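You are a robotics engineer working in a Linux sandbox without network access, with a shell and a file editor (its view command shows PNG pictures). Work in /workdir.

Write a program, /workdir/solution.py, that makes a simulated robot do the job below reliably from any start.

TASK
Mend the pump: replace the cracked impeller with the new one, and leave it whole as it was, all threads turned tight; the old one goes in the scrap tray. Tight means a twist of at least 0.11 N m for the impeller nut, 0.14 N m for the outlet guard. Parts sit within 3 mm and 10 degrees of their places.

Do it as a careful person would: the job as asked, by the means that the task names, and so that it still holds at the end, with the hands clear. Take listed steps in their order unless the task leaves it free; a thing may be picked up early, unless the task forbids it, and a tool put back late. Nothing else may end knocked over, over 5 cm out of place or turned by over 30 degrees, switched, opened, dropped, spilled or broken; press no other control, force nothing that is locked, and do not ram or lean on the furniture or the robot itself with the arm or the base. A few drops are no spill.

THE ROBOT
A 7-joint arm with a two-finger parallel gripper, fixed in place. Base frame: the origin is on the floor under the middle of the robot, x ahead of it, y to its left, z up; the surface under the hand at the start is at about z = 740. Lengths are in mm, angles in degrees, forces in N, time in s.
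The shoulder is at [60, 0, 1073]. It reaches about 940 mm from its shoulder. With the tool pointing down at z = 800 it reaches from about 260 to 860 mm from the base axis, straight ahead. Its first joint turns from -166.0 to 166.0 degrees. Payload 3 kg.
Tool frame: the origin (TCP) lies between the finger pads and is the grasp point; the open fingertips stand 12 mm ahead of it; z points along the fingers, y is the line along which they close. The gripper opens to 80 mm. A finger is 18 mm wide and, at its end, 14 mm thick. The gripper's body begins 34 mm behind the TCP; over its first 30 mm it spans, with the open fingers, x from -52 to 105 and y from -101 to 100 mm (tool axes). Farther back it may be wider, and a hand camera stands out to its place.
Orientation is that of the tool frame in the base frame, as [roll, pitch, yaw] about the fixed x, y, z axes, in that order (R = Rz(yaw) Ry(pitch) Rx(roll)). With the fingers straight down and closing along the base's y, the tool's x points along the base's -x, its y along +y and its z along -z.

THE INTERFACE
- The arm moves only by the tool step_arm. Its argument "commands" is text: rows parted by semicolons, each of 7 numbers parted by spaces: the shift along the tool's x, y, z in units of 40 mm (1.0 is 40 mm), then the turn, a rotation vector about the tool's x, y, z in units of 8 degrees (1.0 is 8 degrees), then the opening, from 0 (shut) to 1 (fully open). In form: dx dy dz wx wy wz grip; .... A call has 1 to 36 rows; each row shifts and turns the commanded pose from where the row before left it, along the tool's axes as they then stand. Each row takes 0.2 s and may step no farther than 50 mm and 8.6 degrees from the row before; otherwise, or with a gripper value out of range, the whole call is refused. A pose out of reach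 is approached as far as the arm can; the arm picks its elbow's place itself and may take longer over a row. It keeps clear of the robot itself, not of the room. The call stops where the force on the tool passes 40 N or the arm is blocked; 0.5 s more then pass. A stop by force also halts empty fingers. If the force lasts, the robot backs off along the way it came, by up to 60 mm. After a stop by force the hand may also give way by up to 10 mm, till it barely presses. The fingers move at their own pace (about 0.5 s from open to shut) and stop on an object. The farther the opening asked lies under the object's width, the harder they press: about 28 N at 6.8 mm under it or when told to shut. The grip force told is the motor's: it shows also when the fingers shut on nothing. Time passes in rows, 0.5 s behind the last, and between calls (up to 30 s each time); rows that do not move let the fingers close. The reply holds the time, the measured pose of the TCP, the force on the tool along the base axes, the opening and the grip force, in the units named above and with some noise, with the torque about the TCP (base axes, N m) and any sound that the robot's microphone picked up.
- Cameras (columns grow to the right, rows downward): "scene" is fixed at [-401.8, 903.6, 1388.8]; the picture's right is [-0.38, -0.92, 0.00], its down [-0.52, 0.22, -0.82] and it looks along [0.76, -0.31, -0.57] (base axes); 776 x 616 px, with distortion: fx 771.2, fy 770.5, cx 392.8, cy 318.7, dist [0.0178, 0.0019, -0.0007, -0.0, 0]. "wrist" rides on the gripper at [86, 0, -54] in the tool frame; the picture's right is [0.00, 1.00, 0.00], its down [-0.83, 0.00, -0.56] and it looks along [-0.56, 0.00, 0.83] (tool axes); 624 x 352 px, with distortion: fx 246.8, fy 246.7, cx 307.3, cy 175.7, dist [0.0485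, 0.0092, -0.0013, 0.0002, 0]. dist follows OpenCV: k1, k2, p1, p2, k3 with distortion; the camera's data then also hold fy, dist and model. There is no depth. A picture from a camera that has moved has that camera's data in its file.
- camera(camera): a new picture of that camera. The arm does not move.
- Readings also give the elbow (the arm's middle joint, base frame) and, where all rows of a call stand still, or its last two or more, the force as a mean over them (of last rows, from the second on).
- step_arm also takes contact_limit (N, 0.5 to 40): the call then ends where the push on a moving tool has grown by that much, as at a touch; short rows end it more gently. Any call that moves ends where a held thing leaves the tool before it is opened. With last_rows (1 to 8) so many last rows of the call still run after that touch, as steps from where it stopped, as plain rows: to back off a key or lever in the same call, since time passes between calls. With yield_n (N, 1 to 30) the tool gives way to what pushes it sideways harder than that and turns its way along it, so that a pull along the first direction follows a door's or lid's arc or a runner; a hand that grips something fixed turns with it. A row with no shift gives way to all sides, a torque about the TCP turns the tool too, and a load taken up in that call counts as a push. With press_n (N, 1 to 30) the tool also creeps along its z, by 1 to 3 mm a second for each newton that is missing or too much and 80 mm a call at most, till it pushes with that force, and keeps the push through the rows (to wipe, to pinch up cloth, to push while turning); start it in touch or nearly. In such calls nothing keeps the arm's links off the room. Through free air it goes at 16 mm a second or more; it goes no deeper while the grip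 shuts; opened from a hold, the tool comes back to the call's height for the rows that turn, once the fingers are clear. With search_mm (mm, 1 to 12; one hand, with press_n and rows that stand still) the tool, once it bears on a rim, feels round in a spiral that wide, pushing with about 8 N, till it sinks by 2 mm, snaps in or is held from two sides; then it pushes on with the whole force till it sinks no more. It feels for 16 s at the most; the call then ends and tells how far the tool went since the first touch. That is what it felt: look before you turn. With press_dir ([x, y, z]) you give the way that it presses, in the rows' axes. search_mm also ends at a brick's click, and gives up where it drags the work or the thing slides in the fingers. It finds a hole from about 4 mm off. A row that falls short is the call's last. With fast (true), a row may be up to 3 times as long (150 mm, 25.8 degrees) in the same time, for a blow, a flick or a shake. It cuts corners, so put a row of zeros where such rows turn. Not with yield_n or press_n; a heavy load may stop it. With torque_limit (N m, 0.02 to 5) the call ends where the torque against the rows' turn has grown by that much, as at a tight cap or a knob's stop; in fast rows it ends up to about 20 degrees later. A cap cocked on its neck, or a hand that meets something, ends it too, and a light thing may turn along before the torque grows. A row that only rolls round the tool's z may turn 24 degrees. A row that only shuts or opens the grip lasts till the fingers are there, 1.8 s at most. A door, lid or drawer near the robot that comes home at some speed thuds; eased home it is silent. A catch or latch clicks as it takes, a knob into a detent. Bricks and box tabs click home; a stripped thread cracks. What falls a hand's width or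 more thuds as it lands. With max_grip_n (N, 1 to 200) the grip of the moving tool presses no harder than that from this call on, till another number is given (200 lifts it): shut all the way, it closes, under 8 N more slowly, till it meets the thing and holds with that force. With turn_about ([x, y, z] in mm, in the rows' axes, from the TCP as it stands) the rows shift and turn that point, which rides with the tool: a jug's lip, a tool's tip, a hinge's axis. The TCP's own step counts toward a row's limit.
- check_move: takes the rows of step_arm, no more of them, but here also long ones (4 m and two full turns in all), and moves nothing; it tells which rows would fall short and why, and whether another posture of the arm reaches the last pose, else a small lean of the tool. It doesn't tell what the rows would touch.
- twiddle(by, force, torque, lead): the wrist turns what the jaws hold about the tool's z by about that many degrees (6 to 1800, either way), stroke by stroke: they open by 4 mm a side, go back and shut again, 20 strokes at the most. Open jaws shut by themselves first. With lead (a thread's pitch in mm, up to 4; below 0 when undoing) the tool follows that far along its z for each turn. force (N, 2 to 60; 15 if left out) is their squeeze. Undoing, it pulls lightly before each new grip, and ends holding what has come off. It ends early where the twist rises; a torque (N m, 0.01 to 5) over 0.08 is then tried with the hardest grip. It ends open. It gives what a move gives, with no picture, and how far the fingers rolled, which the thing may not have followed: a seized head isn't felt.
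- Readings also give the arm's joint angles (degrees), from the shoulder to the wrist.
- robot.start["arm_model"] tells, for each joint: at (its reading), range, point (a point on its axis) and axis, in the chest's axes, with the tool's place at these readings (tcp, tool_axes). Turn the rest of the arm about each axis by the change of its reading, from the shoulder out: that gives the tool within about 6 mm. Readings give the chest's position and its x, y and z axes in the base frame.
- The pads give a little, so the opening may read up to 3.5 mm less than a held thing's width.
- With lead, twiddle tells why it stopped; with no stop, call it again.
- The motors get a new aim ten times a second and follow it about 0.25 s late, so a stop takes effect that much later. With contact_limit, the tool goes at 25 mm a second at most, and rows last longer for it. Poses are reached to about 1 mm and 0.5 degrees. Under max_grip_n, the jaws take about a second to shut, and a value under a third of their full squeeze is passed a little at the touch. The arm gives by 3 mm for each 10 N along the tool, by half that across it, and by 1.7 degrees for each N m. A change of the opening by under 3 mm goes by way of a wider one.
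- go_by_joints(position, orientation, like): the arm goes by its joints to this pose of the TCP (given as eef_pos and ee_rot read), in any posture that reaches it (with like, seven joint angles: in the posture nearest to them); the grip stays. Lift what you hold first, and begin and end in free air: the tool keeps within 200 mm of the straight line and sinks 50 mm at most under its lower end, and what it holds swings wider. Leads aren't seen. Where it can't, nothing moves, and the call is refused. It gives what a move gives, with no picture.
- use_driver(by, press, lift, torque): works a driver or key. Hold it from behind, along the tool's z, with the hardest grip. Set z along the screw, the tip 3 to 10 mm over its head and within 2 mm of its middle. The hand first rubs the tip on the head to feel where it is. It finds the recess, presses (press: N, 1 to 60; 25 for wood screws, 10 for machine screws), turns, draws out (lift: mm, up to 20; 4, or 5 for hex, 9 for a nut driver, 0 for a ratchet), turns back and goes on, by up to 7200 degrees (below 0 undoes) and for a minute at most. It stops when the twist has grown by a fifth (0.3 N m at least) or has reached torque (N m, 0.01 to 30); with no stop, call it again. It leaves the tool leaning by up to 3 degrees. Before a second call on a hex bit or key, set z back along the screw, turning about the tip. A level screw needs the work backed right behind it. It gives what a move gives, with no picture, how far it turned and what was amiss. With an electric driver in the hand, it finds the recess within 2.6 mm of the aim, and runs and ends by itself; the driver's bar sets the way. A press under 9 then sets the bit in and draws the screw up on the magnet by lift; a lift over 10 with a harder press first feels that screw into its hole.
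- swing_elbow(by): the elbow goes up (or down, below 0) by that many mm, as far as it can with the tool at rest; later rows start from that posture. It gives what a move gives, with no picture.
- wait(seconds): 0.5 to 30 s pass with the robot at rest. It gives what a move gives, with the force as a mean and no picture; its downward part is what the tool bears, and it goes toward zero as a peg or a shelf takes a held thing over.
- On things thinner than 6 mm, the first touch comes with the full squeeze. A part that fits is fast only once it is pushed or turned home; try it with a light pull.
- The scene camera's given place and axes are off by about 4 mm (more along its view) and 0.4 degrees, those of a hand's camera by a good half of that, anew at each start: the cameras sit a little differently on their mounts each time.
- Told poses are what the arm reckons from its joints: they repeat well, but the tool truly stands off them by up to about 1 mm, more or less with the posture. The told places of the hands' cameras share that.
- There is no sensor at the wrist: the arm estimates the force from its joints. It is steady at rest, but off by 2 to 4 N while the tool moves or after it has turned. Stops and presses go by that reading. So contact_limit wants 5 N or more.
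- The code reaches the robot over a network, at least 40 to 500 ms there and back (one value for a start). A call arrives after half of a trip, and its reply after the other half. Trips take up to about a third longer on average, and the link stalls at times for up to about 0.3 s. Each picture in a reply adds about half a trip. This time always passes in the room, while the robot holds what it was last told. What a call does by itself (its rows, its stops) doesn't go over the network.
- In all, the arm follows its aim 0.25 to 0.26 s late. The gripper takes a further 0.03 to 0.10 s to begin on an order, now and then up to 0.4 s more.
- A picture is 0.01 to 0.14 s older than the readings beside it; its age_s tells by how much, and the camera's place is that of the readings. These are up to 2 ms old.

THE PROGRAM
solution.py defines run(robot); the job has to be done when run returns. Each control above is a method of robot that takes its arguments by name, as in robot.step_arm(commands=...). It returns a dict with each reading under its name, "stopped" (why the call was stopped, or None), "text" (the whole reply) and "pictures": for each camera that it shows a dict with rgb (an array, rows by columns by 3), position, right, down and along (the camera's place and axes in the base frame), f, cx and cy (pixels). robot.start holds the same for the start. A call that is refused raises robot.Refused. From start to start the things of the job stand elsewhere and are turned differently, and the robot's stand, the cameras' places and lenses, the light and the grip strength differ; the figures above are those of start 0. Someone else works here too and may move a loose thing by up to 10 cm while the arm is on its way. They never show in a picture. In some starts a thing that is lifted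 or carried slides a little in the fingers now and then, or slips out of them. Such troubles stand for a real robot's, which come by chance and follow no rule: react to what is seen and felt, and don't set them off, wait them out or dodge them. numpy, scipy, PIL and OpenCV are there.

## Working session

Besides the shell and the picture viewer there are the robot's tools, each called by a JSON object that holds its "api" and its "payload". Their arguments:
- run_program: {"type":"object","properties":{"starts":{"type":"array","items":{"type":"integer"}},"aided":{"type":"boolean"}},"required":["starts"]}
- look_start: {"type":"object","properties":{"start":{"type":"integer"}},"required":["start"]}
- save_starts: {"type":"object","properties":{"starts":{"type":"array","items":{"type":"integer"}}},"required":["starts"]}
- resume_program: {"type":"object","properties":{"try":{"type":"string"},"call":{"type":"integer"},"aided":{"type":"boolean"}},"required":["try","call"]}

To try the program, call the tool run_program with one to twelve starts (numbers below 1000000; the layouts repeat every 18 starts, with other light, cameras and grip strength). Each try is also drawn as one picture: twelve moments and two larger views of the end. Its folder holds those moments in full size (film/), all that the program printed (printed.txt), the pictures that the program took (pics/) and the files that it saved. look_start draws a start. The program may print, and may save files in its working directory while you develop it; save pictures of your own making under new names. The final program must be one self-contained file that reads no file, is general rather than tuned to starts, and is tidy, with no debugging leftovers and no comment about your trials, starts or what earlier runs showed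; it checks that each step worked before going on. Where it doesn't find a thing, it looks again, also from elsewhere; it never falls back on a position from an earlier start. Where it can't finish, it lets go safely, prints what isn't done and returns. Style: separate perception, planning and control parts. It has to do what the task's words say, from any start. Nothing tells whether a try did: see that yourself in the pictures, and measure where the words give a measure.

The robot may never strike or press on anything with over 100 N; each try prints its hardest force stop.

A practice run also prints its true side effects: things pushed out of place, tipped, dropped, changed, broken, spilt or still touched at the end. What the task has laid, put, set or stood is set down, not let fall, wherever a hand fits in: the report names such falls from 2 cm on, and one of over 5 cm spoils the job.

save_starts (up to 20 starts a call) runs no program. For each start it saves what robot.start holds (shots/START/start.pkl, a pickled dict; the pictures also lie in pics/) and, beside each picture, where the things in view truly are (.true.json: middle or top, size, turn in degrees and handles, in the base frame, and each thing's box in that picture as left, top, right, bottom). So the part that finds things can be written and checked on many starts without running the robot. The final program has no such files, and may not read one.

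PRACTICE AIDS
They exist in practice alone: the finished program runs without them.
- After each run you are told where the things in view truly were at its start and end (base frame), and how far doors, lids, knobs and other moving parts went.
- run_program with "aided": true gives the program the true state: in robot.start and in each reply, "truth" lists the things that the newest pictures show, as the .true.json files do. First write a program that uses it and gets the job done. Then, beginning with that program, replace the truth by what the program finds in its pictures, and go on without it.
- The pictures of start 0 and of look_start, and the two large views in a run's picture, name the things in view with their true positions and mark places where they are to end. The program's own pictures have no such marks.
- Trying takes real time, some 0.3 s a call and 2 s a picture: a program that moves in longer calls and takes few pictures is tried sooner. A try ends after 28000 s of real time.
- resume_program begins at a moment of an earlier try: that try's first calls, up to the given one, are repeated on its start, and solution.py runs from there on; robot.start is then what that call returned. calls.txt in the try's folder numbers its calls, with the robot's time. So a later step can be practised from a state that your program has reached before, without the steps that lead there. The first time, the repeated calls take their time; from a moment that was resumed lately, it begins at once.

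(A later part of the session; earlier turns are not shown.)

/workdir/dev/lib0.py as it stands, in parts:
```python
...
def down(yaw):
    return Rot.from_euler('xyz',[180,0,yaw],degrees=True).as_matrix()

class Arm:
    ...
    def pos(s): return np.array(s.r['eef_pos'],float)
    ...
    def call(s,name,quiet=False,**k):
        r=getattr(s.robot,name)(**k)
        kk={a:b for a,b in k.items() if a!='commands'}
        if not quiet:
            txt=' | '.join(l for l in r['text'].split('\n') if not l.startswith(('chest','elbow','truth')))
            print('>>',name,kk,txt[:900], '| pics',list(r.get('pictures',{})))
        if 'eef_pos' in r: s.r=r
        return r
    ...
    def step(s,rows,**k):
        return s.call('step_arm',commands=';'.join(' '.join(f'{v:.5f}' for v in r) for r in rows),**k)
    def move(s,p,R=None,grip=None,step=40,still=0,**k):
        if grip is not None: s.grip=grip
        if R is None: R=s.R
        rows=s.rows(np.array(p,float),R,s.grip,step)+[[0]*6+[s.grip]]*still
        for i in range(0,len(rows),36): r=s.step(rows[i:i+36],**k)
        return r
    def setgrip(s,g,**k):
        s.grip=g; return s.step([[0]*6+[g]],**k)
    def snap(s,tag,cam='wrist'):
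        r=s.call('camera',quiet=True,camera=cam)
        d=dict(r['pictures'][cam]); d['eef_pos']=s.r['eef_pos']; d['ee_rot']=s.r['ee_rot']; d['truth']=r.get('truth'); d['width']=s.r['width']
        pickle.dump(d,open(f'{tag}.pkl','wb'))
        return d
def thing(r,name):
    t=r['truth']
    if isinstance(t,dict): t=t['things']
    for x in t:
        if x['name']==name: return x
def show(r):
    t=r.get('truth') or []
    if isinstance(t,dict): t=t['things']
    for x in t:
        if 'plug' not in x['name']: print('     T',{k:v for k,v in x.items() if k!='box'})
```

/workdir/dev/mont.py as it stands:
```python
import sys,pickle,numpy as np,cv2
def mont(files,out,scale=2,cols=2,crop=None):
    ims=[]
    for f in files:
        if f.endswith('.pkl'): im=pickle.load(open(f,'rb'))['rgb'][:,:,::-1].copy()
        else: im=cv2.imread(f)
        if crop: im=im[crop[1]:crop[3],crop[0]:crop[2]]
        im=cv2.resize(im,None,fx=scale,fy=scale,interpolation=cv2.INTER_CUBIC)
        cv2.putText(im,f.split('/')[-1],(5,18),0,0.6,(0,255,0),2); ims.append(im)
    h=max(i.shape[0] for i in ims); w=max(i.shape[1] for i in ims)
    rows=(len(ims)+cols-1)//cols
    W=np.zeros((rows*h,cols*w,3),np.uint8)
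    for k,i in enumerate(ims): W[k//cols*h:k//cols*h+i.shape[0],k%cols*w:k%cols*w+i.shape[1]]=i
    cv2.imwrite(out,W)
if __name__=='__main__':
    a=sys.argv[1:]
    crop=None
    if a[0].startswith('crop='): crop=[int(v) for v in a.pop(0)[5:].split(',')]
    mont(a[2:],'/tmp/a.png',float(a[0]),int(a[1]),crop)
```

View /tmp/a.png

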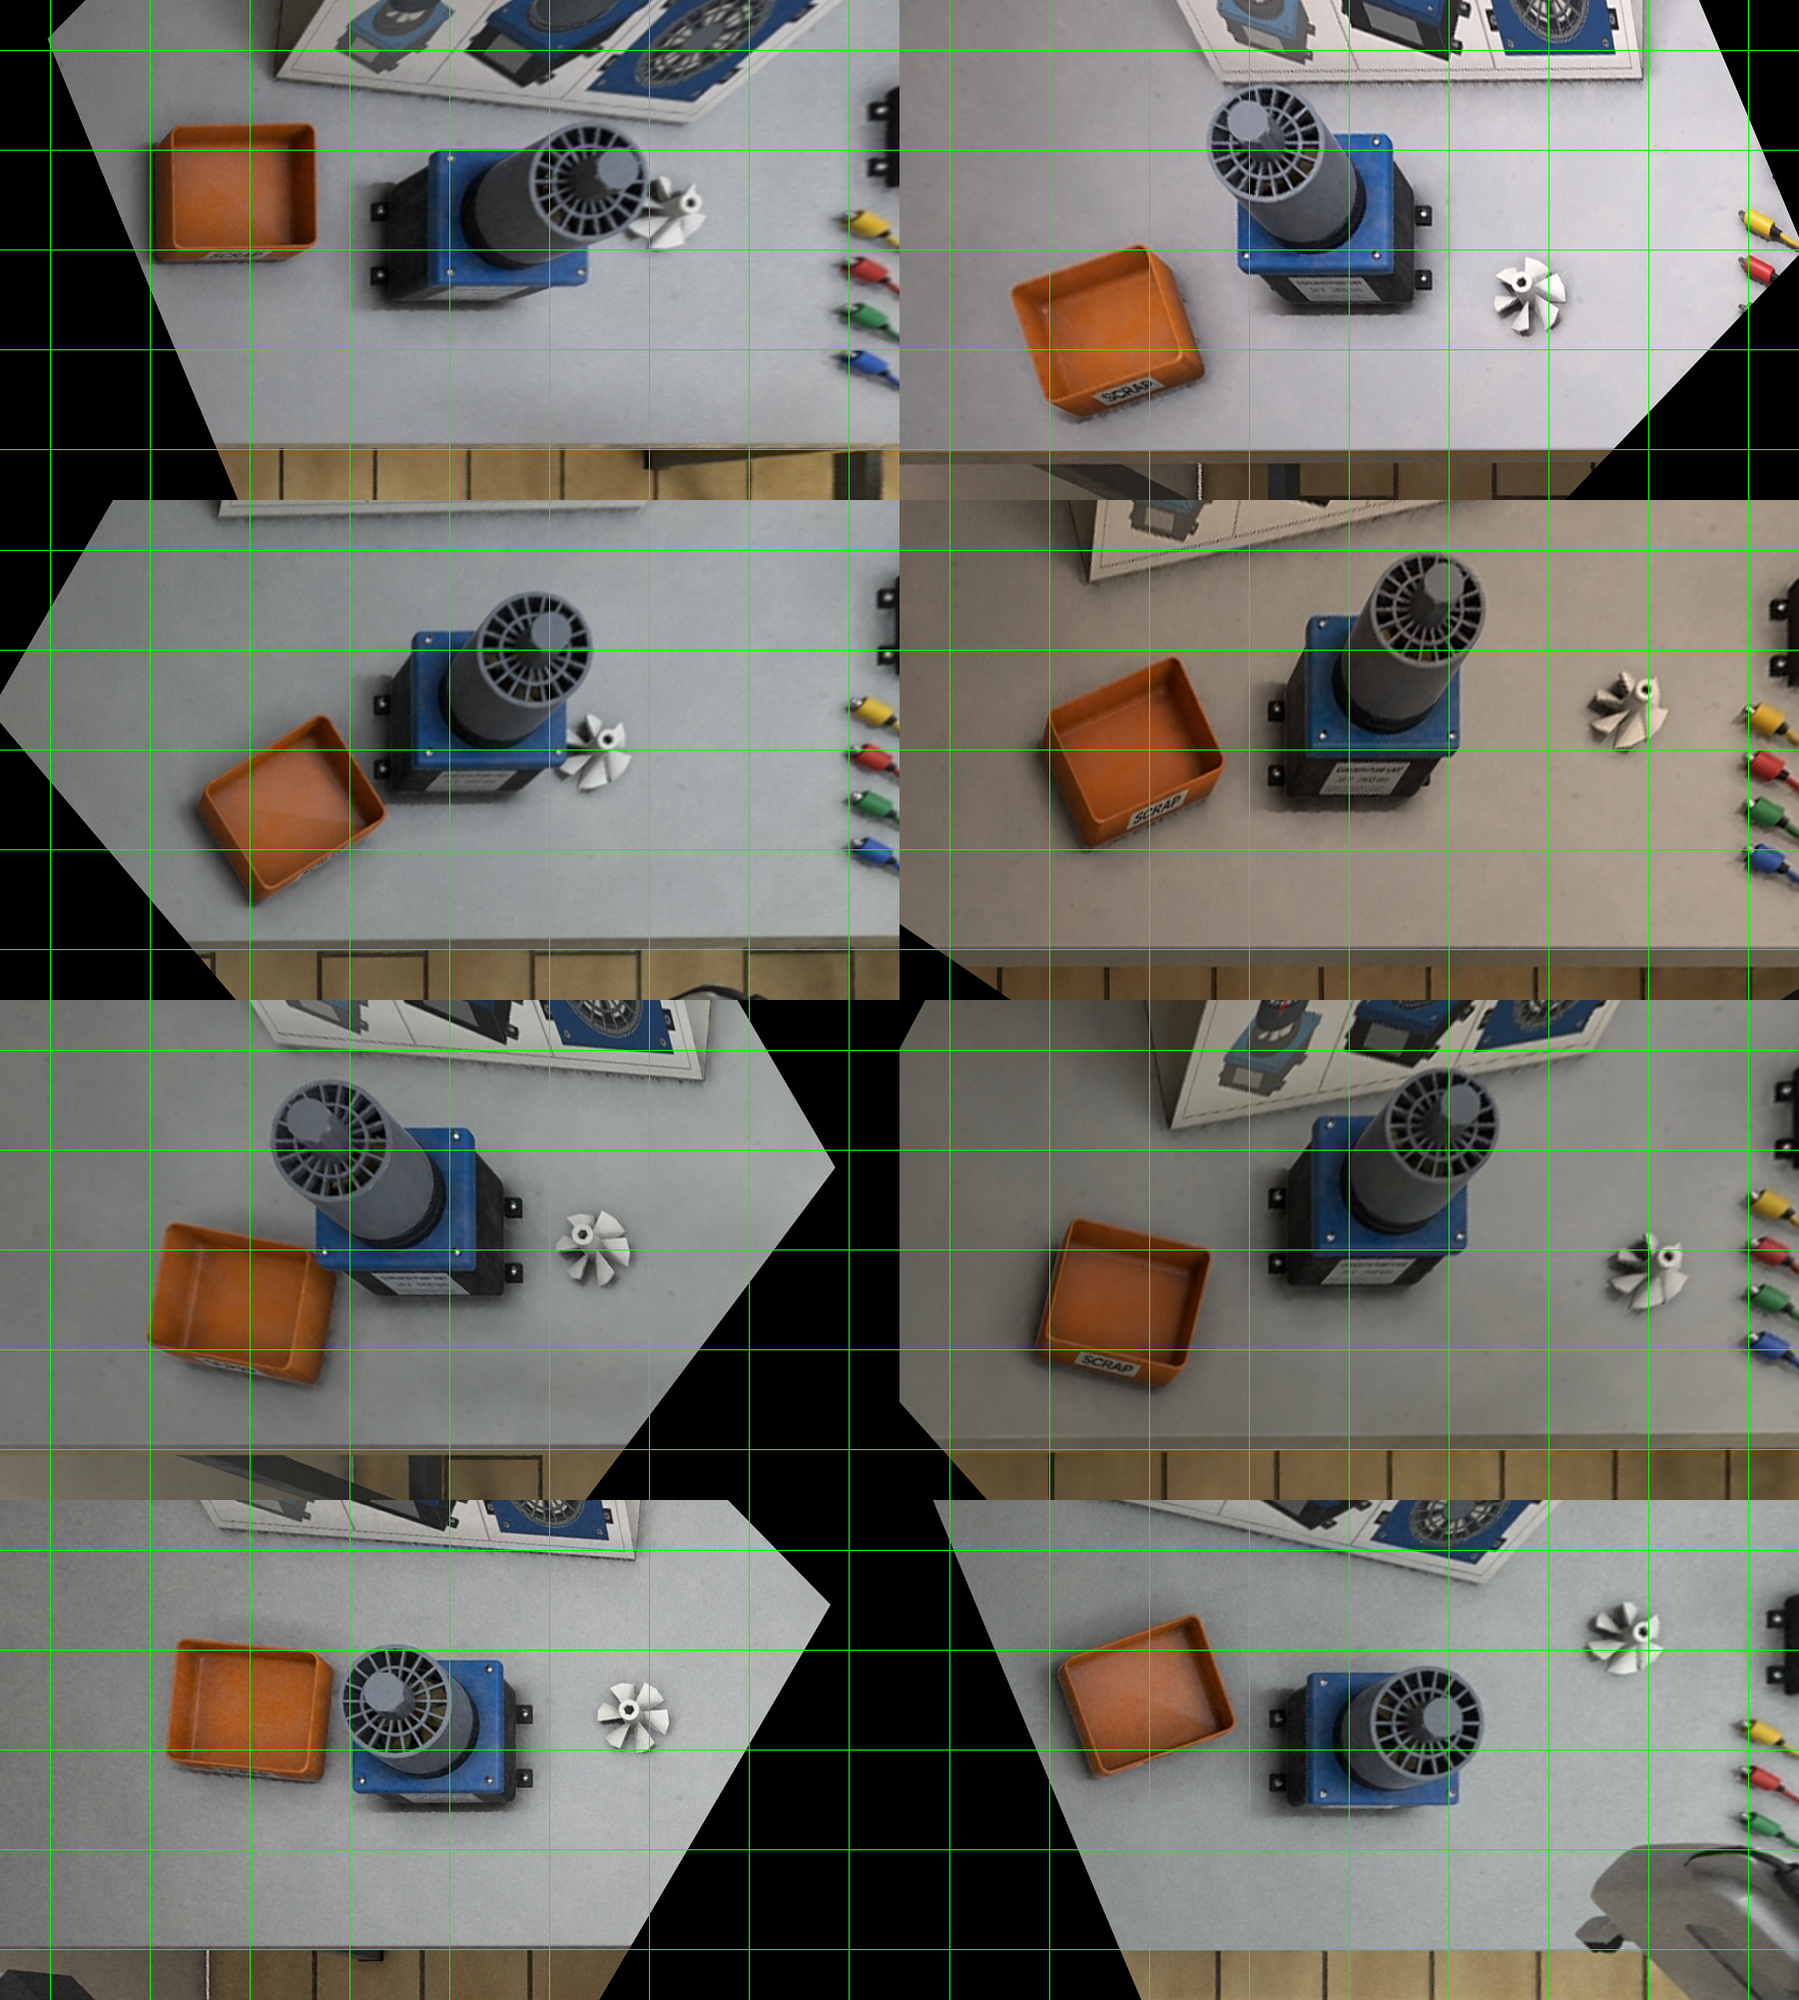

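```bash
cd /workdir; cat > dev/e2.py <<'E'
U=np.array([1,-1,0])/2**.5; V=np.array([1,1,0])/2**.5
def run(robot):
    a=Arm(robot); a.r=robot.wait(seconds=0.5); a.grip=0
    g=np.array([290,643,0.]); Z=np.array([0,0,1.])
    a.move(a.pos+[0,0,55],step=10)
    a.call('wait',seconds=1)
    a.move(g+Z*935,down(225))
    a.snap('gheld')
    p=g+U*300-V*110
    a.move(p+Z*935,down(225))
    a.move(p+Z*812,down(225))
    a.move(p+Z*790,down(225),step=3,contact_limit=6)
    a.snap('gdown')
    a.setgrip(0.7)
    a.move(p+Z*850,down(225))
    a.snap('gpark')
    a.move(p+Z*940,down(225))
    a.move(g+Z*940,down(225)); a.snap('p940')
    a.move(g+Z*880,down(225)); a.snap('p880')
    a.move(g+Z*880+V*40,down(225)); a.snap('p880b')
    a.move(g+Z*880,down(225),grip=0.5)
    a.move(g+Z*845.5,down(225),step=8,contact_limit=6); a.snap('p845')
    a.setgrip(0,max_grip_n=20)
    show(a.call('camera',camera='scene'))
    r=a.call('twiddle',by=-1800,lead=-1.0,force=20)
    show(a.call('camera',camera='scene'))
    a.snap('n_un')
E
cat dev/lib0.py dev/e2.py > solution.py
```

```text
(no output)
```

{"api": "resume_program", "payload": {"try": "runs/002_start0", "call": 17, "aided": true}}

```text
start 0: the program ran to its end; ended at 170 s after 27 calls; force stops 0; side effects: none; picture: runs/003_start0/film.png
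truly, at the start (base frame, mm): new impeller middle [458.0, 517.0, 752.0], turned -13.0 degrees; impeller nut middle [290.0, 643.0, 839.0], turned -45.0 degrees; outlet guard middle [290.0, 643.0, 840.0], turned -45.0 degrees; cracked impeller middle [290.0, 643.0, 819.0], turned -45.0 degrees; scrap tray top [159.0, 834.0, 744.0], turned -44.0 degrees; blue plug middle [493.0, 272.0, 747.0], turned 17.0 degrees; green plug middle [526.0, 304.0, 747.0], turned 17.0 degrees; red plug middle [558.0, 337.0, 747.0], turned 17.0 degrees; yellow plug middle [591.0, 369.0, 747.0], turned 17.0 degrees
truly, at the end (base frame, mm): new impeller middle [458.0, 517.0, 752.0], turned -13.0 degrees; impeller nut middle [290.0, 643.0, 842.0], turned -167.0 degrees; outlet guard middle [423.0, 353.0, 770.0], turned 121.0 degrees; cracked impeller middle [290.0, 643.0, 819.0], turned -45.0 degrees; scrap tray top [159.0, 834.0, 744.0], turned -44.0 degrees; pump unit leaflet middle [487.0, 783.0, 873.0], turned -51.0 degrees; scrap tray middle [159.0, 834.0, 755.0], turned -44.0 degrees; yellow plug middle [591.0, 369.0, 747.0], turned 17.0 degrees; red plug middle [558.0, 337.0, 747.0], turned 17.0 degrees; green plug middle [526.0, 304.0, 747.0], turned 17.0 degrees; blue plug middle [493.0, 272.0, 747.0], turned 17.0 degrees
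0.0, -260.0] | pics []
>> camera {'camera': 'scene'} taken | pics ['scene']
     T {'name': 'new impeller', 'centre': [458.0, 517.0, 752.0], 'size': [72.0, 69.0, 25.0], 'yaw': -13.0, 'tilt': 0, 'foot_top_z': [740.0, 765.0]}
     T {'name': 'impeller nut', 'centre': [290.0, 643.0, 839.0], 'size': [24.0, 22.0, 14.0], 'yaw': -45.0, 'tilt': 0, 'foot_top_z': [832.0, 846.0]}
     T {'name': 'outlet guard', 'centre': [423.0, 353.0, 770.0], 'size': [101.0, 101.0, 60.0], 'yaw': 121.0, 'tilt': 0, 'foot_top_z': [740.0, 800.0]}
     T {'name': 'cracked impeller', 'centre': [290.0, 643.0, 819.0], 'size': [72.0, 69.0, 25.0], 'yaw': -45.0, 'tilt': 0, 'foot_top_z': [807.0, 832.0]}
     T {'name': 'scrap tray', 'top': [159.0, 834.0, 744.0], 'size': [134.0, 114.0], 'yaw': -44.0}
     T {'name': 'pump unit leaflet', 'centre': [487.0, 783.0, 873.0], 'size': [420.0, 193.0, 265.0], 'yaw': -51.0, 'tilt': 0, 'foot_top_z': [740.0, 1005.0]}
     T {'name': 'scrap tray', 'centre': [159.0, 834.0, 755.0], 'size': [140.0, 120.0, 30.0], 'yaw': -44.0, 'tilt': 0, 'foot_top_z': [740.0, 770.0]}
>> twiddle {'by': -1800, 'lead': -1.0, 'force': 20} t: 170.0 | eef_pos: [290.0, 643.7, 849.3] | ee_rot: [179.4, 0.1, 104.7] | ft_force: [-0.8, -0.3, 0.8] | mean force: [-0.66, -0.05, 0.78] | wrist_torque: [-0.02, -0.1, 0.1] | width: 37.1 | finger_force: 0.0 | joint angles: [29.9, 54.0, 50.6, 92.6, -48.6, 57.4, -187.9] | fingers rolled: -960.0 | strokes: 6 | pics []
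>> camera {'camera': 'scene'} taken | pics ['scene']
     T {'name': 'new impeller', 'centre': [458.0, 517.0, 752.0], 'size': [72.0, 69.0, 25.0], 'yaw': -13.0, 'tilt': 0, 'foot_top_z': [740.0, 765.0]}
     T {'name': 'impeller nut', 'centre': [290.0, 643.0, 842.0], 'size': [24.0, 22.0, 14.0], 'yaw': -167.0, 'tilt': 0, 'foot_top_z': [835.0, 849.0]}
     T {'name': 'outlet guard', 'centre': [423.0, 353.0, 770.0], 'size': [101.0, 101.0, 60.0], 'yaw': 121.0, 'tilt': 0, 'foot_top_z': [740.0, 800.0]}
     T {'name': 'cracked impeller', 'centre': [290.0, 643.0, 819.0], 'size': [72.0, 69.0, 25.0], 'yaw': -45.0, 'tilt': 0, 'foot_top_z': [807.0, 832.0]}
     T {'name': 'scrap tray', 'top': [159.0, 834.0, 744.0], 'size': [134.0, 114.0], 'yaw': -44.0}
     T {'name': 'pump unit leaflet', 'centre': [487.0, 783.0, 873.0], 'size': [420.0, 193.0, 265.0], 'yaw': -51.0, 'tilt': 0, 'foot_top_z': [740.0, 1005.0]}
     T {'name': 'scrap tray', 'centre': [159.0, 834.0, 755.0], 'size': [140.0, 120.0, 30.0], 'yaw': -44.0, 'tilt': 0, 'foot_top_z': [740.0, 770.0]}
```

```bash
cd /workdir; grep '>>' runs/003_start0/printed.txt | cut -c1-330; cat runs/003_start0/calls.txt | tail -5; cd runs/003_start0; python3 ../../dev/mont.py 1.5 2 gheld.pkl gdown.pkl gpark.pkl p940.pkl p880.pkl p880b.pkl p845.pkl n_un.pkl
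```

```text
>> step_arm {} t: 83.2 | eef_pos: [288.9, 642.9, 934.9] | ee_rot: [-179.7, -0.6, -17.2] | ft_force: [-1.4, -1.1, 1.6] | wrist_torque: [-0.22, -0.15, -0.19] | width: 33.8 | finger_force: 17.6 | joint angles: [41.7, 36.5, 34.8, 93.9, -24.6, 57.0, -78.0] | joints allow a turn about the tool's z of: [210.0, -140.0] | pics []
>> wait {'seconds': 1} t: 84.8 | eef_pos: [288.8, 642.9, 934.7] | ee_rot: [-179.7, -0.6, -17.2] | ft_force: [-1.8, -2.0, 2.0] | mean force: [-1.73, -1.81, 1.96] | wrist_torque: [-0.12, -0.19, -0.18] | width: 33.8 | finger_force: 17.1 | joint angles: [41.7, 36.5, 34.8, 93.9, -24.6, 56.9, -78.0] | pics []
>> step_arm {} t: 88.4 | eef_pos: [290.0, 643.0, 934.4] | ee_rot: [-179.8, -0.2, -134.6] | ft_force: [-0.4, 1.1, 1.3] | wrist_torque: [-0.09, -0.08, -0.1] | width: 33.8 | finger_force: 17.4 | joint angles: [57.4, 32.6, 15.4, 93.9, -10.1, 55.1, 30.9] | joints allow a turn about the tool's z of: [100.0, -260.0] | pics []
>> step_arm {} t: 90.7 | eef_pos: [424.0, 352.2, 934.8] | ee_rot: [179.8, 0.4, -135.3] | ft_force: [-1.3, 0.9, -0.8] | wrist_torque: [-0.01, -0.18, -0.14] | width: 33.8 | finger_force: 17.5 | joint angles: [34.0, 4.5, 10.0, 135.4, -0.9, 39.7, -0.1] | joints allow a turn about the tool's z of: [120.0, -210.0] | pics []
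>> step_arm {} t: 92.1 | eef_pos: [423.9, 353.3, 811.8] | ee_rot: [180.0, -0.1, -135.2] | ft_force: [-0.2, -0.1, -0.8] | wrist_torque: [0.01, -0.19, 0.0] | width: 33.8 | finger_force: 17.7 | joint angles: [35.4, 21.4, 7.9, 135.3, -7.1, 23.8, 4.4] | joints allow a turn about the tool's z of: [160.0, -250.0] | pics []
>> step_arm {'contact_limit': 6} t: 94.0 | eef_pos: [423.8, 353.0, 797.8] | ee_rot: [180.0, -0.1, -134.7] | ft_force: [-0.9, -0.3, 2.4] | wrist_torque: [0.07, 0.03, -0.17] | width: 33.8 | finger_force: 17.2 | joint angles: [35.6, 23.4, 7.4, 134.9, -7.9, 22.2, 4.5] | joints allow a turn about the tool's z of: [160.0, -250.0] | st
>> step_arm {} t: 95.2 | eef_pos: [423.9, 353.0, 797.8] | ee_rot: [180.0, -0.1, -134.7] | ft_force: [0.1, 0.4, 0.1] | mean force: [0.05, 0.31, 0.34] | wrist_torque: [-0.01, 0.12, -0.17] | width: 56.2 | finger_force: 0.0 | joint angles: [35.6, 23.4, 7.4, 134.9, -7.9, 22.2, 4.5] | joints allow a turn about the tool's z of: [160.0,
>> step_arm {} t: 96.2 | eef_pos: [424.4, 352.6, 850.9] | ee_rot: [180.0, 0.1, -135.2] | ft_force: [-0.9, 1.6, -1.7] | wrist_torque: [-0.23, 0.07, -0.27] | width: 56.2 | finger_force: 0.1 | joint angles: [34.1, 15.6, 9.4, 136.2, -5.3, 28.4, 3.1] | joints allow a turn about the tool's z of: [160.0, -250.0] | pics []
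>> step_arm {} t: 97.5 | eef_pos: [424.1, 353.2, 939.9] | ee_rot: [-179.8, -0.1, -134.7] | ft_force: [-0.2, -0.1, -1.0] | wrist_torque: [-0.03, 0.02, -0.11] | width: 56.2 | finger_force: 0.2 | joint angles: [32.9, 4.2, 11.2, 134.8, -1.5, 41.2, 0.0] | joints allow a turn about the tool's z of: [120.0, -210.0] | pics []
>> step_arm {} t: 99.7 | eef_pos: [291.6, 644.1, 940.4] | ee_rot: [179.9, -0.3, -135.0] | ft_force: [-0.6, 0.9, 0.1] | wrist_torque: [-0.11, 0.08, -0.13] | width: 56.2 | finger_force: 0.0 | joint angles: [54.8, 32.8, 18.4, 93.3, -11.6, 56.1, 32.0] | joints allow a turn about the tool's z of: [100.0, -260.0] | pics []
>> step_arm {} t: 101.0 | eef_pos: [289.9, 643.0, 880.0] | ee_rot: [-179.9, 0.3, -135.5] | ft_force: [-1.7, 1.0, 0.6] | wrist_torque: [-0.08, -0.04, -0.01] | width: 56.2 | finger_force: 0.1 | joint angles: [55.9, 37.3, 16.9, 95.4, -13.7, 49.0, 33.9] | joints allow a turn about the tool's z of: [120.0, -260.0] | pics []
>> step_arm {} t: 102.2 | eef_pos: [318.7, 671.2, 879.9] | ee_rot: [179.8, -0.1, -134.9] | ft_force: [-1.1, 0.7, 1.8] | wrist_torque: [-0.06, -0.04, -0.12] | width: 56.2 | finger_force: 0.1 | joint angles: [56.1, 43.8, 16.4, 83.9, -13.7, 54.3, 31.0] | joints allow a turn about the tool's z of: [110.0, -260.0] | pics []
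>> step_arm {} t: 103.5 | eef_pos: [289.3, 642.3, 879.6] | ee_rot: [179.8, 0.1, -134.9] | ft_force: [-0.6, 1.0, 0.3] | wrist_torque: [-0.08, 0.07, -0.15] | width: 45.0 | finger_force: 0.1 | joint angles: [55.5, 37.3, 17.2, 95.5, -13.5, 49.0, 33.2] | joints allow a turn about the tool's z of: [120.0, -260.0] | pics []
>> step_arm {'contact_limit': 6} t: 105.5 | eef_pos: [289.9, 643.5, 845.7] | ee_rot: [-179.7, 0.1, -134.9] | ft_force: [0.5, 0.8, -0.2] | wrist_torque: [-0.07, 0.12, 0.06] | width: 40.0 | finger_force: 0.1 | joint angles: [56.5, 40.8, 16.0, 94.9, -14.9, 46.3, 34.1] | joints allow a turn about the tool's z of: [120.0, -260.0] | p
>> step_arm {'max_grip_n': 20} t: 107.3 | eef_pos: [290.0, 643.5, 845.8] | ee_rot: [-179.7, 0.2, -134.9] | ft_force: [0.8, 0.9, -0.5] | mean force: [1.02, 0.76, -0.41] | wrist_torque: [0.03, 0.16, 0.1] | width: 23.0 | finger_force: 16.7 | joint angles: [56.5, 40.8, 16.0, 95.0, -14.9, 46.3, 34.1] | joints allow a turn about the t
>> camera {'camera': 'scene'} taken | pics ['scene']
>> twiddle {'by': -1800, 'lead': -1.0, 'force': 20} t: 170.0 | eef_pos: [290.0, 643.7, 849.3] | ee_rot: [179.4, 0.1, 104.7] | ft_force: [-0.8, -0.3, 0.8] | mean force: [-0.66, -0.05, 0.78] | wrist_torque: [-0.02, -0.1, 0.1] | width: 37.1 | finger_force: 0.0 | joint angles: [29.9, 54.0, 50.6, 92.6, -48.6, 57.4, -187.9] | fingers 
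>> camera {'camera': 'scene'} taken | pics ['scene']
40 107.3 s step_arm
41 107.4 s camera
42 170.0 s twiddle
43 170.1 s camera
44 170.2 s camera
```

View /tmp/a.png

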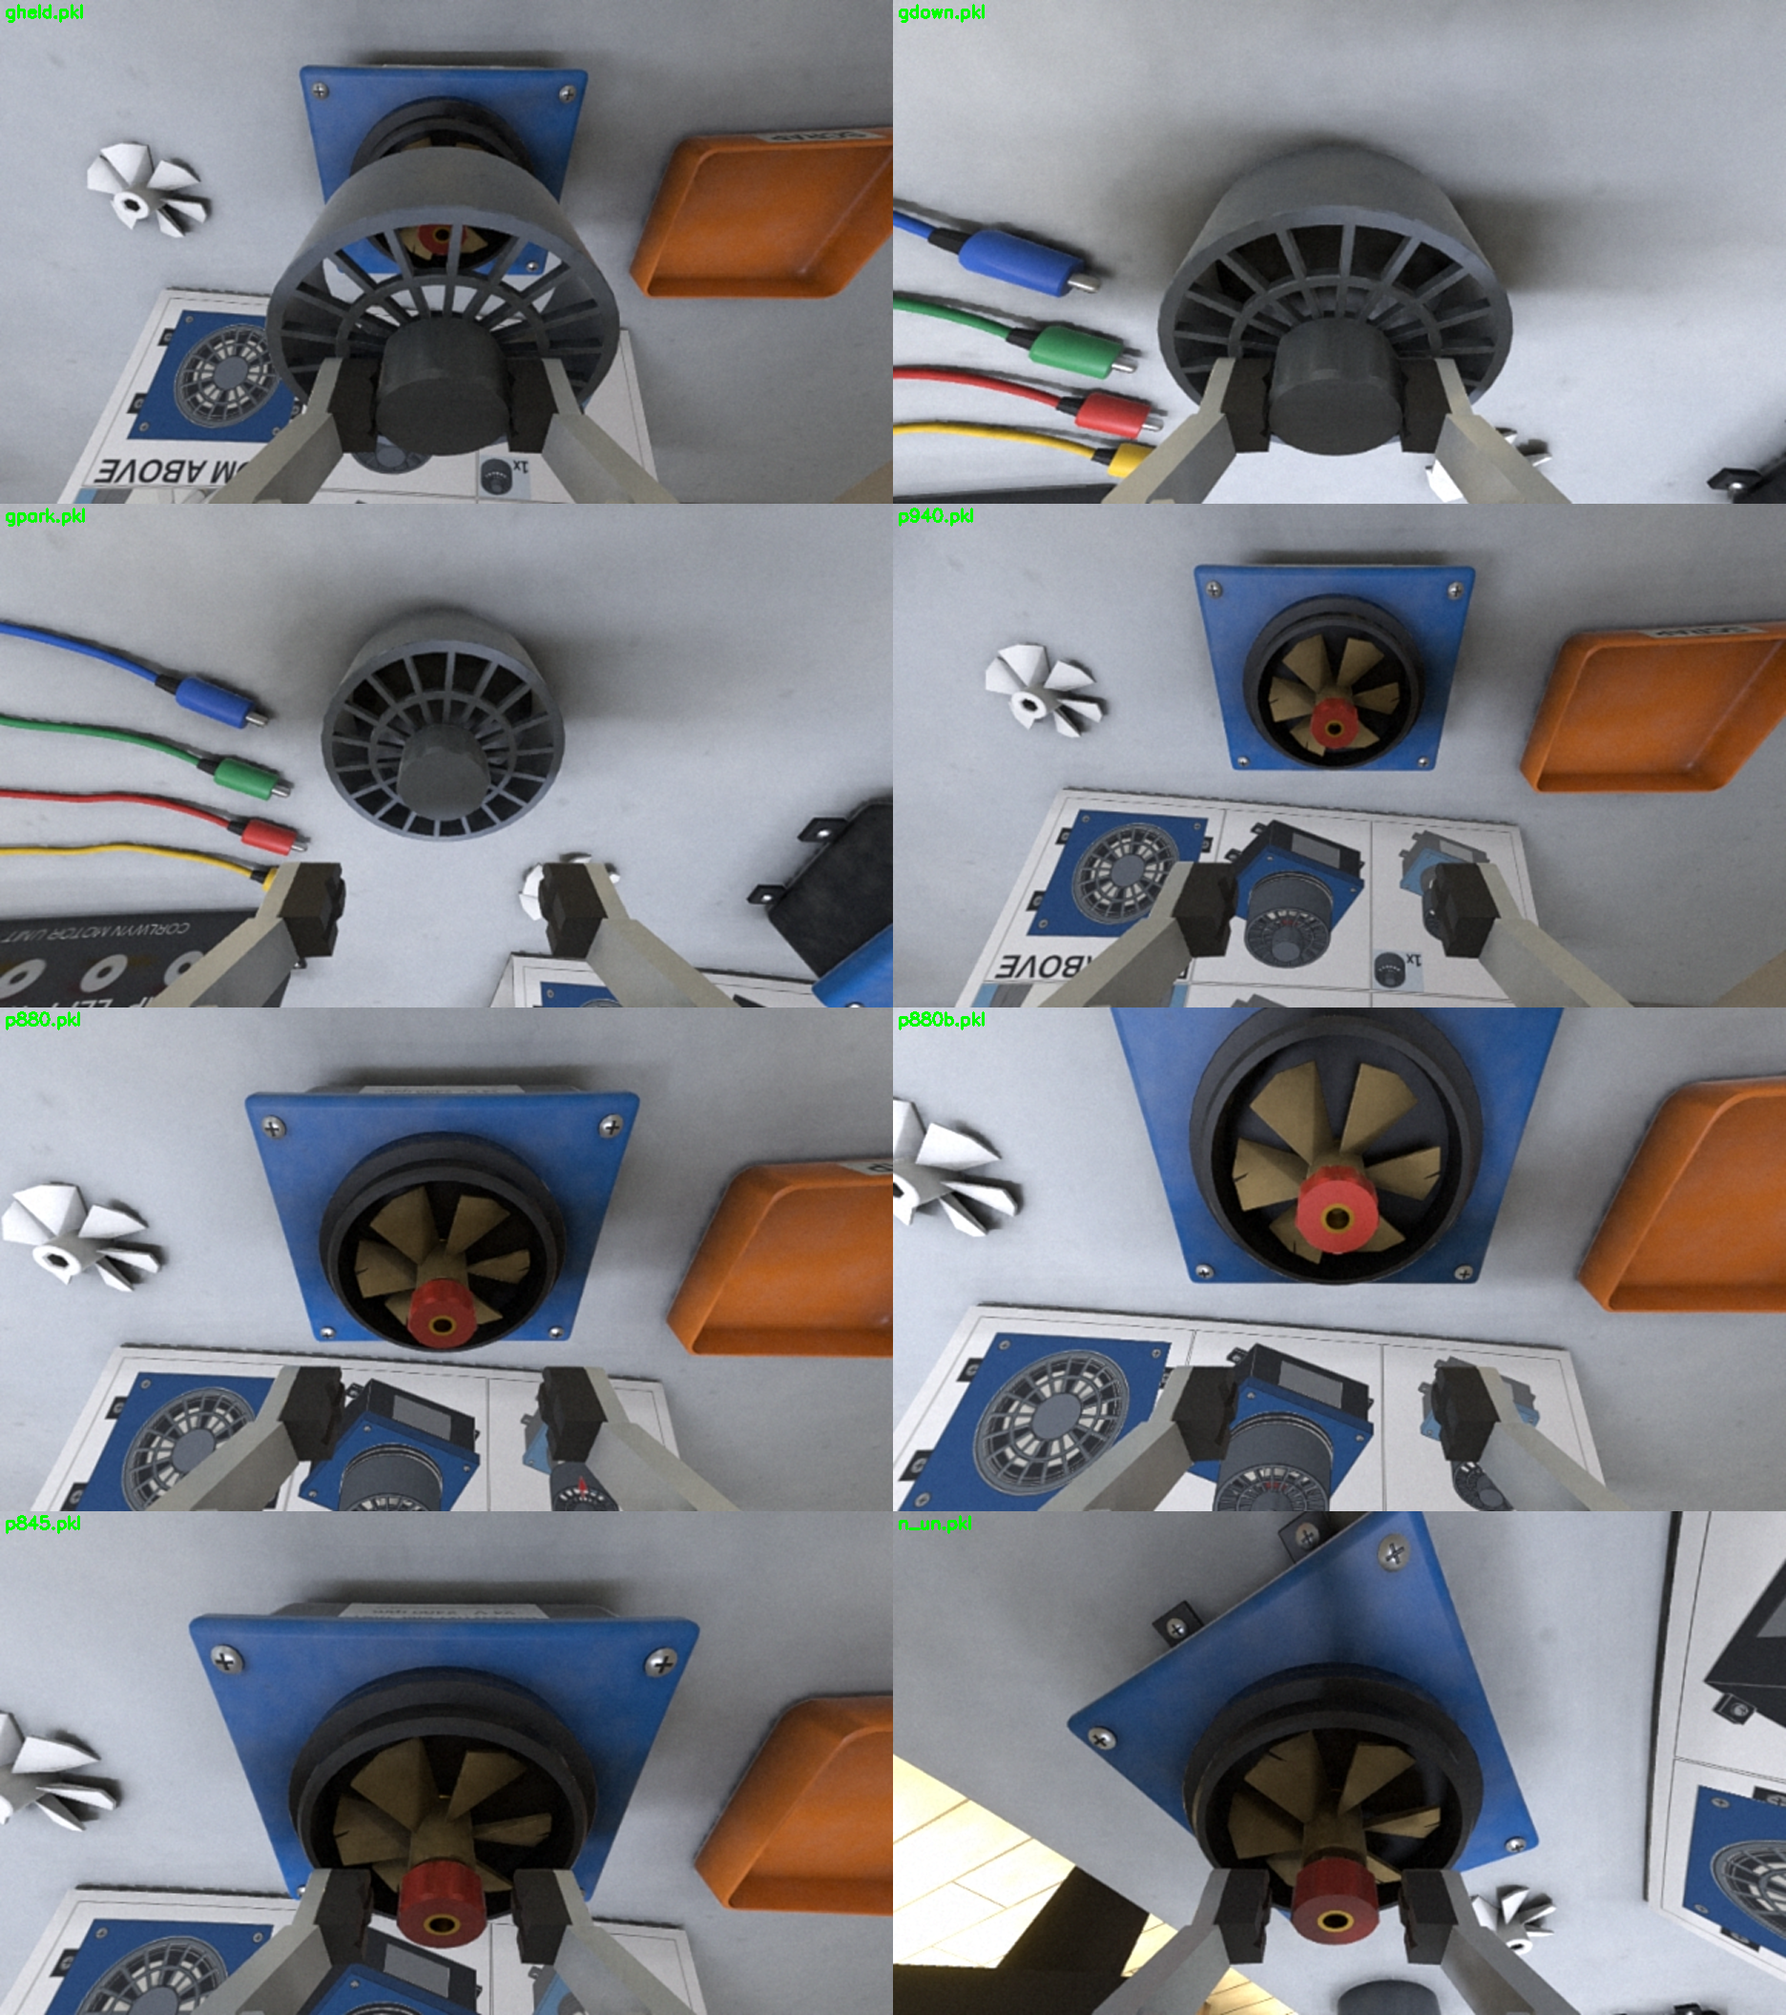

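```bash
cd /workdir; sed -i 's/txt=.*$/txt=" ".join(f"{k}={r[k]}" for k in r if k not in ("text","pictures","truth","elbow","chest position","chest axes","arm_model","joint angles") and r[k] is not None and "joints allow" not in k)/; s/, .| pics.,list(r.get(.pictures.,{})))/)/' dev/lib0.py
cat >> dev/lib0.py <<'E'
U=np.array([1,-1,0])/2**.5; V=np.array([1,1,0])/2**.5; Z=np.array([0,0,1.])
def T(a,*names):
    r=a.call('camera',quiet=True,camera='scene'); r2=a.call('camera',quiet=True,camera='wrist')
    for n in names:
        x=thing(r,n) or thing(r2,n)
        if x: print('     T',n,x.get('centre'),x['yaw'],x.get('tilt'),x.get('foot_top_z'))
E
cat > dev/e3.py <<'E'
def run(robot):
    a=Arm(robot); a.r=robot.wait(seconds=0.5); a.grip=0.46
    g=np.array([290,643,0.])
    for i in range(4):
        r=a.call('twiddle',by=-1800,lead=-1.0,force=20)
        T(a,'impeller nut')
        if r['stopped']: break
    a.grip=0
    a.snap('n_un')
    a.move(a.pos+[0,0,20],step=5)
    T(a,'impeller nut')
    a.move(g+Z*880,down(225))
    a.snap('nheld')
    p=g+U*170-V*120
    a.move(p+Z*880,down(225))
    a.move(p+Z*765,down(225))
    a.move(p+Z*745,down(225),step=3,contact_limit=6)
    a.snap('ndown')
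    a.setgrip(0.5)
    T(a,'impeller nut')
    a.move(p+Z*800,down(225))
    a.snap('npark')
    a.move(p+Z*880,down(225))
    a.move(g+Z*880,down(225)); a.snap('o880')
    a.move(g+Z*860+V*50,down(225)); a.snap('o860b')
    a.move(g+Z*860,down(225),grip=0.4)
    a.move(g+Z*815,down(225),step=4,contact_limit=6); a.snap('o_touch')
    a.move(g+Z*(a.pos[2]+2),down(225))
    a.setgrip(0,max_grip_n=20)
    a.snap('o_grip')
    a.move(a.pos+Z*45,step=5)
    T(a,'cracked impeller')
    a.snap('o_held')
    t=np.array([159,834,0.])
    a.move(t+Z*880,down(225))
    a.move(t+Z*785,down(225))
    a.move(t+Z*750,down(225),step=3,contact_limit=6)
    a.setgrip(0.5)
    T(a,'cracked impeller')
    a.move(t+Z*880,down(225)); a.snap('tray')
    a.move(g+Z*880,down(225),grip=1); a.snap('s880')
    a.move(g+Z*860+V*70,down(225)); a.snap('s860b')
    a.move(g+Z*860,down(225)); a.snap('s860')
    a.move(g+Z*842,down(225)); a.snap('s842')
    a.move(g+Z*880,down(225))
E
cat dev/lib0.py dev/e3.py > solution.py
```

```text
(no output)
```

{"api": "resume_program", "payload": {"try": "runs/003_start0", "call": 42, "aided": true}}

```text
start 0: the program ran to its end; ended at 320 s after 58 calls; force stops 0; side effects: none; picture: runs/004_start0/film.png
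truly, at the start (base frame, mm): new impeller middle [458.0, 517.0, 752.0], turned -13.0 degrees; impeller nut middle [290.0, 643.0, 839.0], turned -45.0 degrees; outlet guard middle [290.0, 643.0, 840.0], turned -45.0 degrees; cracked impeller middle [290.0, 643.0, 819.0], turned -45.0 degrees; scrap tray top [159.0, 834.0, 744.0], turned -44.0 degrees; blue plug middle [493.0, 272.0, 747.0], turned 17.0 degrees; green plug middle [526.0, 304.0, 747.0], turned 17.0 degrees; red plug middle [558.0, 337.0, 747.0], turned 17.0 degrees; yellow plug middle [591.0, 369.0, 747.0], turned 17.0 degrees
truly, at the end (base frame, mm): new impeller middle [458.0, 517.0, 752.0], turned -13.0 degrees; impeller nut middle [278.0, 550.0, 751.0], turned -104.0 degrees; outlet guard middle [423.0, 353.0, 770.0], turned 124.0 degrees; cracked impeller middle [290.0, 643.0, 819.0], turned -45.0 degrees; scrap tray top [159.0, 834.0, 744.0], turned -44.0 degrees; pump unit leaflet middle [487.0, 783.0, 873.0], turned -51.0 degrees; scrap tray middle [159.0, 834.0, 755.0], turned -44.0 degrees; red plug middle [558.0, 337.0, 747.0], turned 17.0 degrees; green plug middle [526.0, 304.0, 747.0], turned 17.0 degrees; yellow plug middle [591.0, 369.0, 747.0], turned 17.0 degrees; blue plug middle [493.0, 272.0, 747.0], turned 17.0 degrees
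0: joint 7 at its end (1 is at the shoulder); short by 4.0 mm and 2.0 degrees)
>> step_arm {'contact_limit': 6} t=311.1 eef_pos=[278.3, 606.6, 896.4] ee_rot=[175.4, 1.4, 139.9] ft_force=[0.3, -0.6, -1.3] wrist_torque=[0.09, 0.18, -0.15] width=0.0 finger_force=22.2 out of reach, approached as far as the arm can=row 2 (row 2: joint 7 at its end (1 is at the shoulder); short by 4.0 mm and 2.0 degrees)
>> step_arm {} t=312.3 eef_pos=[278.2, 606.6, 896.4] ee_rot=[175.4, 1.4, 139.9] ft_force=[0.3, -0.3, -1.4] mean force=[0.25, -0.33, -1.2] wrist_torque=[0.02, 0.18, -0.13] width=40.0 finger_force=0.1
     T cracked impeller [290.0, 643.0, 819.0] -45.0 0 [807.0, 832.0]
>> step_arm {} t=313.5 eef_pos=[278.2, 606.6, 896.4] ee_rot=[175.4, 1.4, 139.9] ft_force=[0.5, -0.2, -1.6] wrist_torque=[0.04, 0.21, -0.14] width=40.0 finger_force=0.0 out of reach, approached as far as the arm can=row 1 (row 1: joint 7 at its end (1 is at the shoulder); short by 23.0 mm and 8.0 degrees)
>> step_arm {} t=315.1 eef_pos=[278.2, 606.6, 896.4] ee_rot=[175.4, 1.4, 139.9] ft_force=[0.8, -0.2, -1.4] wrist_torque=[0.01, 0.24, -0.12] width=79.9 finger_force=0.0 out of reach, approached as far as the arm can=row 1 (row 1: joint 7 at its end (1 is at the shoulder); short by 4.0 mm and 8.0 degrees)
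>> step_arm {} t=316.2 eef_pos=[278.2, 606.6, 896.4] ee_rot=[175.4, 1.4, 139.9] ft_force=[0.8, 0.1, -1.4] wrist_torque=[0.0, 0.25, -0.12] width=79.9 finger_force=0.1 out of reach, approached as far as the arm can=row 1 (row 1: joint 7 at its end (1 is at the shoulder); short by 10.0 mm and 8.0 degrees)
>> step_arm {} t=317.3 eef_pos=[278.2, 606.6, 896.4] ee_rot=[175.4, 1.4, 139.9] ft_force=[0.9, 0.4, -1.3] wrist_torque=[-0.03, 0.26, -0.13] width=79.9 finger_force=0.1 out of reach, approached as far as the arm can=row 1 (row 1: joint 7 at its end (1 is at the shoulder); short by 5.0 mm and 8.0 degrees)
>> step_arm {} t=318.4 eef_pos=[278.2, 606.6, 896.4] ee_rot=[175.4, 1.4, 139.9] ft_force=[1.0, 0.8, -1.1] wrist_torque=[-0.07, 0.26, -0.13] width=79.9 finger_force=0.0 out of reach, approached as far as the arm can=row 1 (row 1: joint 7 at its end (1 is at the shoulder); short by 6.0 mm and 8.0 degrees)
>> step_arm {} t=319.5 eef_pos=[278.2, 606.6, 896.4] ee_rot=[175.4, 1.4, 139.9] ft_force=[1.1, 0.7, -0.7] wrist_torque=[-0.08, 0.27, -0.16] width=79.9 finger_force=0.1 out of reach, approached as far as the arm can=row 1 (row 1: joint 7 at its end (1 is at the shoulder); short by 4.0 mm and 8.0 degrees)
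```

```bash
cd /workdir; head -16 runs/004_start0/printed.txt | cut -c1-400; head -62 runs/004_start0/calls.txt | tail -22
```

```text
>> twiddle {'by': -1800, 'lead': -1.0, 'force': 20} t=240.6 eef_pos=[290.1, 643.1, 857.7] ee_rot=[179.1, -0.3, 106.3] ft_force=[-0.4, -0.3, 0.3] mean force=[-0.53, -0.41, 0.21] wrist_torque=[0.03, 0.0, -0.09] width=36.4 finger_force=0.1 fingers rolled=-900.0 strokes=6
     T impeller nut [290.0, 643.0, 844.0] 7.0 0 [837.0, 851.0]
>> twiddle {'by': -1800, 'lead': -1.0, 'force': 20} stopped=it has come off its thread and is still held t=269.7 eef_pos=[289.9, 643.1, 864.1] ee_rot=[179.3, -0.5, 106.4] ft_force=[0.0, -1.2, 0.4] wrist_torque=[-0.06, 0.18, -0.08] width=22.0 finger_force=17.1 fingers rolled=-360.0 strokes=3
     T impeller nut [290.0, 643.0, 850.0] -1.0 1 [843.0, 857.0]
>> step_arm {} t=271.6 eef_pos=[290.4, 642.8, 883.9] ee_rot=[179.3, -0.5, 106.4] ft_force=[1.4, -2.3, 2.1] wrist_torque=[0.22, 0.25, -0.06] width=22.0 finger_force=18.0
     T impeller nut [290.0, 643.0, 870.0] -1.0 1 [863.0, 877.0]
>> step_arm {} t=273.6 eef_pos=[290.3, 642.8, 883.2] ee_rot=[179.2, -0.3, 134.6] ft_force=[-0.1, -1.9, 0.0] wrist_torque=[0.28, -0.02, -0.09] width=22.0 finger_force=17.8 out of reach, approached as far as the arm can=row 4 (row 4: joint 7 at its end (1 is at the shoulder); short by 0.0 mm and 3.0 degrees)
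>> step_arm {} t=274.5 eef_pos=[289.6, 641.7, 882.9] ee_rot=[179.3, -0.3, 135.1] ft_force=[-0.5, -0.1, -0.2] wrist_torque=[0.0, -0.1, -0.13] width=22.0 finger_force=18.2 out of reach, approached as far as the arm can=row 1 (row 1: joint 7 at its end (1 is at the shoulder); short by 16.0 mm and 7.0 degrees)
>> step_arm {} t=275.3 eef_pos=[289.7, 641.8, 883.0] ee_rot=[179.3, -0.3, 135.1] ft_force=[-0.2, -0.1, 0.8] wrist_torque=[0.01, -0.12, -0.14] width=22.0 finger_force=18.0 out of reach, approached as far as the arm can=row 1 (row 1: joint 7 at its end (1 is at the shoulder); short by 20.0 mm and 7.0 degrees)
>> step_arm {'contact_limit': 6} t=283.1 eef_pos=[289.4, 621.3, 873.7] ee_rot=[178.3, 0.4, 137.1] ft_force=[-0.7, -2.1, 0.5] wrist_torque=[0.11, 0.15, 0.04] width=22.0 finger_force=17.6
>> step_arm {'contact_limit': 6} t=287.7 eef_pos=[282.5, 604.5, 864.1] ee_rot=[177.3, 0.5, 138.9] ft_force=[-0.4, 1.4, -2.6] wrist_torque=[-0.25, -0.07, -0.01] width=22.0 finger_force=17.2 out of reach, approached as far as the arm can=row 20 (row 20: joint 7 at its end (1 is at the shoulder); short by 3.0 mm and 2.0 degrees)
>> step_arm {'contact_limit': 6} t=289.6 eef_pos=[275.3, 600.1, 859.6] ee_rot=[176.7, 1.0, 140.4] ft_force=[0.6, -1.2, 1.7] wrist_torque=[0.39, 0.08, -0.07] width=22.0 finger_force=17.9 out of reach, approached as far as the arm can=row 6 (row 6: joint 7 at its end (1 is at the shoulder); short by 3.0 mm and 2.0 degrees)
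>> step_arm {} t=290.7 eef_pos=[275.4, 599.9, 859.5] ee_rot=[176.5, 0.9, 140.4] ft_force=[1.6, -1.0, 1.2] mean force=[1.66, -0.88, 1.1] wrist_torque=[0.28, 0.15, -0.04] width=40.0 finger_force=0.1
     T impeller nut [281.0, 550.0, 752.0] -99.0 83 [735.0, 769.0]
>> step_arm {} t=291.8 eef_pos=[275.4, 599.9, 859.6] ee_rot=[176.5, 0.9, 140.4] ft_force=[1.4, -1.0, 1.4] wrist_torque=[0.29, 0.12, -0.05] width=40.0 finger_force=0.0 out of reach, approached as far as the arm can=row 1 (row 1: joint 7 at its end (1 is at the shoulder); short by 16.0 mm and 8.0 degrees)
>> step_arm {} t=292.8 eef_pos=[275.4, 599.9, 859.5] ee_rot=[176.5, 0.9, 140.4] ft_force=[0.9, -0.7, 1.3] wrist_torque=[0.26, 0.08, -0.07] width=40.0 finger_force=0.1 out of reach, approached as far as the arm can=row 1 (row 1: joint 7 at its end (1 is at the shoulder); short by 15.0 mm and 8.0 degrees)
41 107.1 s camera
42 170.0 s twiddle
43 171.1 s wait
44 240.6 s twiddle
45 240.7 s camera
46 240.9 s camera
47 269.7 s twiddle
48 269.8 s camera
49 270.0 s camera
50 270.1 s camera
51 271.6 s step_arm
52 271.6 s camera
53 271.8 s camera
54 273.6 s step_arm
55 273.6 s camera
56 274.5 s step_arm
57 275.3 s step_arm
58 283.1 s step_arm
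59 287.7 s step_arm
60 289.6 s step_arm
61 289.7 s camera
62 290.7 s step_arm
```

```bash
cd /workdir; cat >> dev/lib0.py <<'E'
def uyaw(a):
    p=a.pos; est=180+np.degrees(np.arctan2(p[1],p[0]-60))-a.r['joint angles'][6]
    y=a.r['ee_rot'][2]
    return y+360*round((est-y)/360)
def roll_to(a,yaw):
    d=uyaw(a)-yaw
    n=int(np.ceil(abs(d)/20))
    if n: a.step([[0,0,0,0,0,d/n/8,a.grip]]*n)
E
python3 - <<'E'
s=open('/workdir/dev/e3.py').read()
i=s.index("    for i in range(4)"); j=s.index("    a.move(g+Z*880,down(225))\n    a.snap('nheld')")
s=s[:i]+"    a.grip=0\n    roll_to(a,225)\n"+s[j:]
s=s.replace("p+Z*765","p+Z*770")
open('/workdir/dev/e3.py','w').write(s)
E
cat dev/lib0.py dev/e3.py > solution.py
```

```text
(no output)
```

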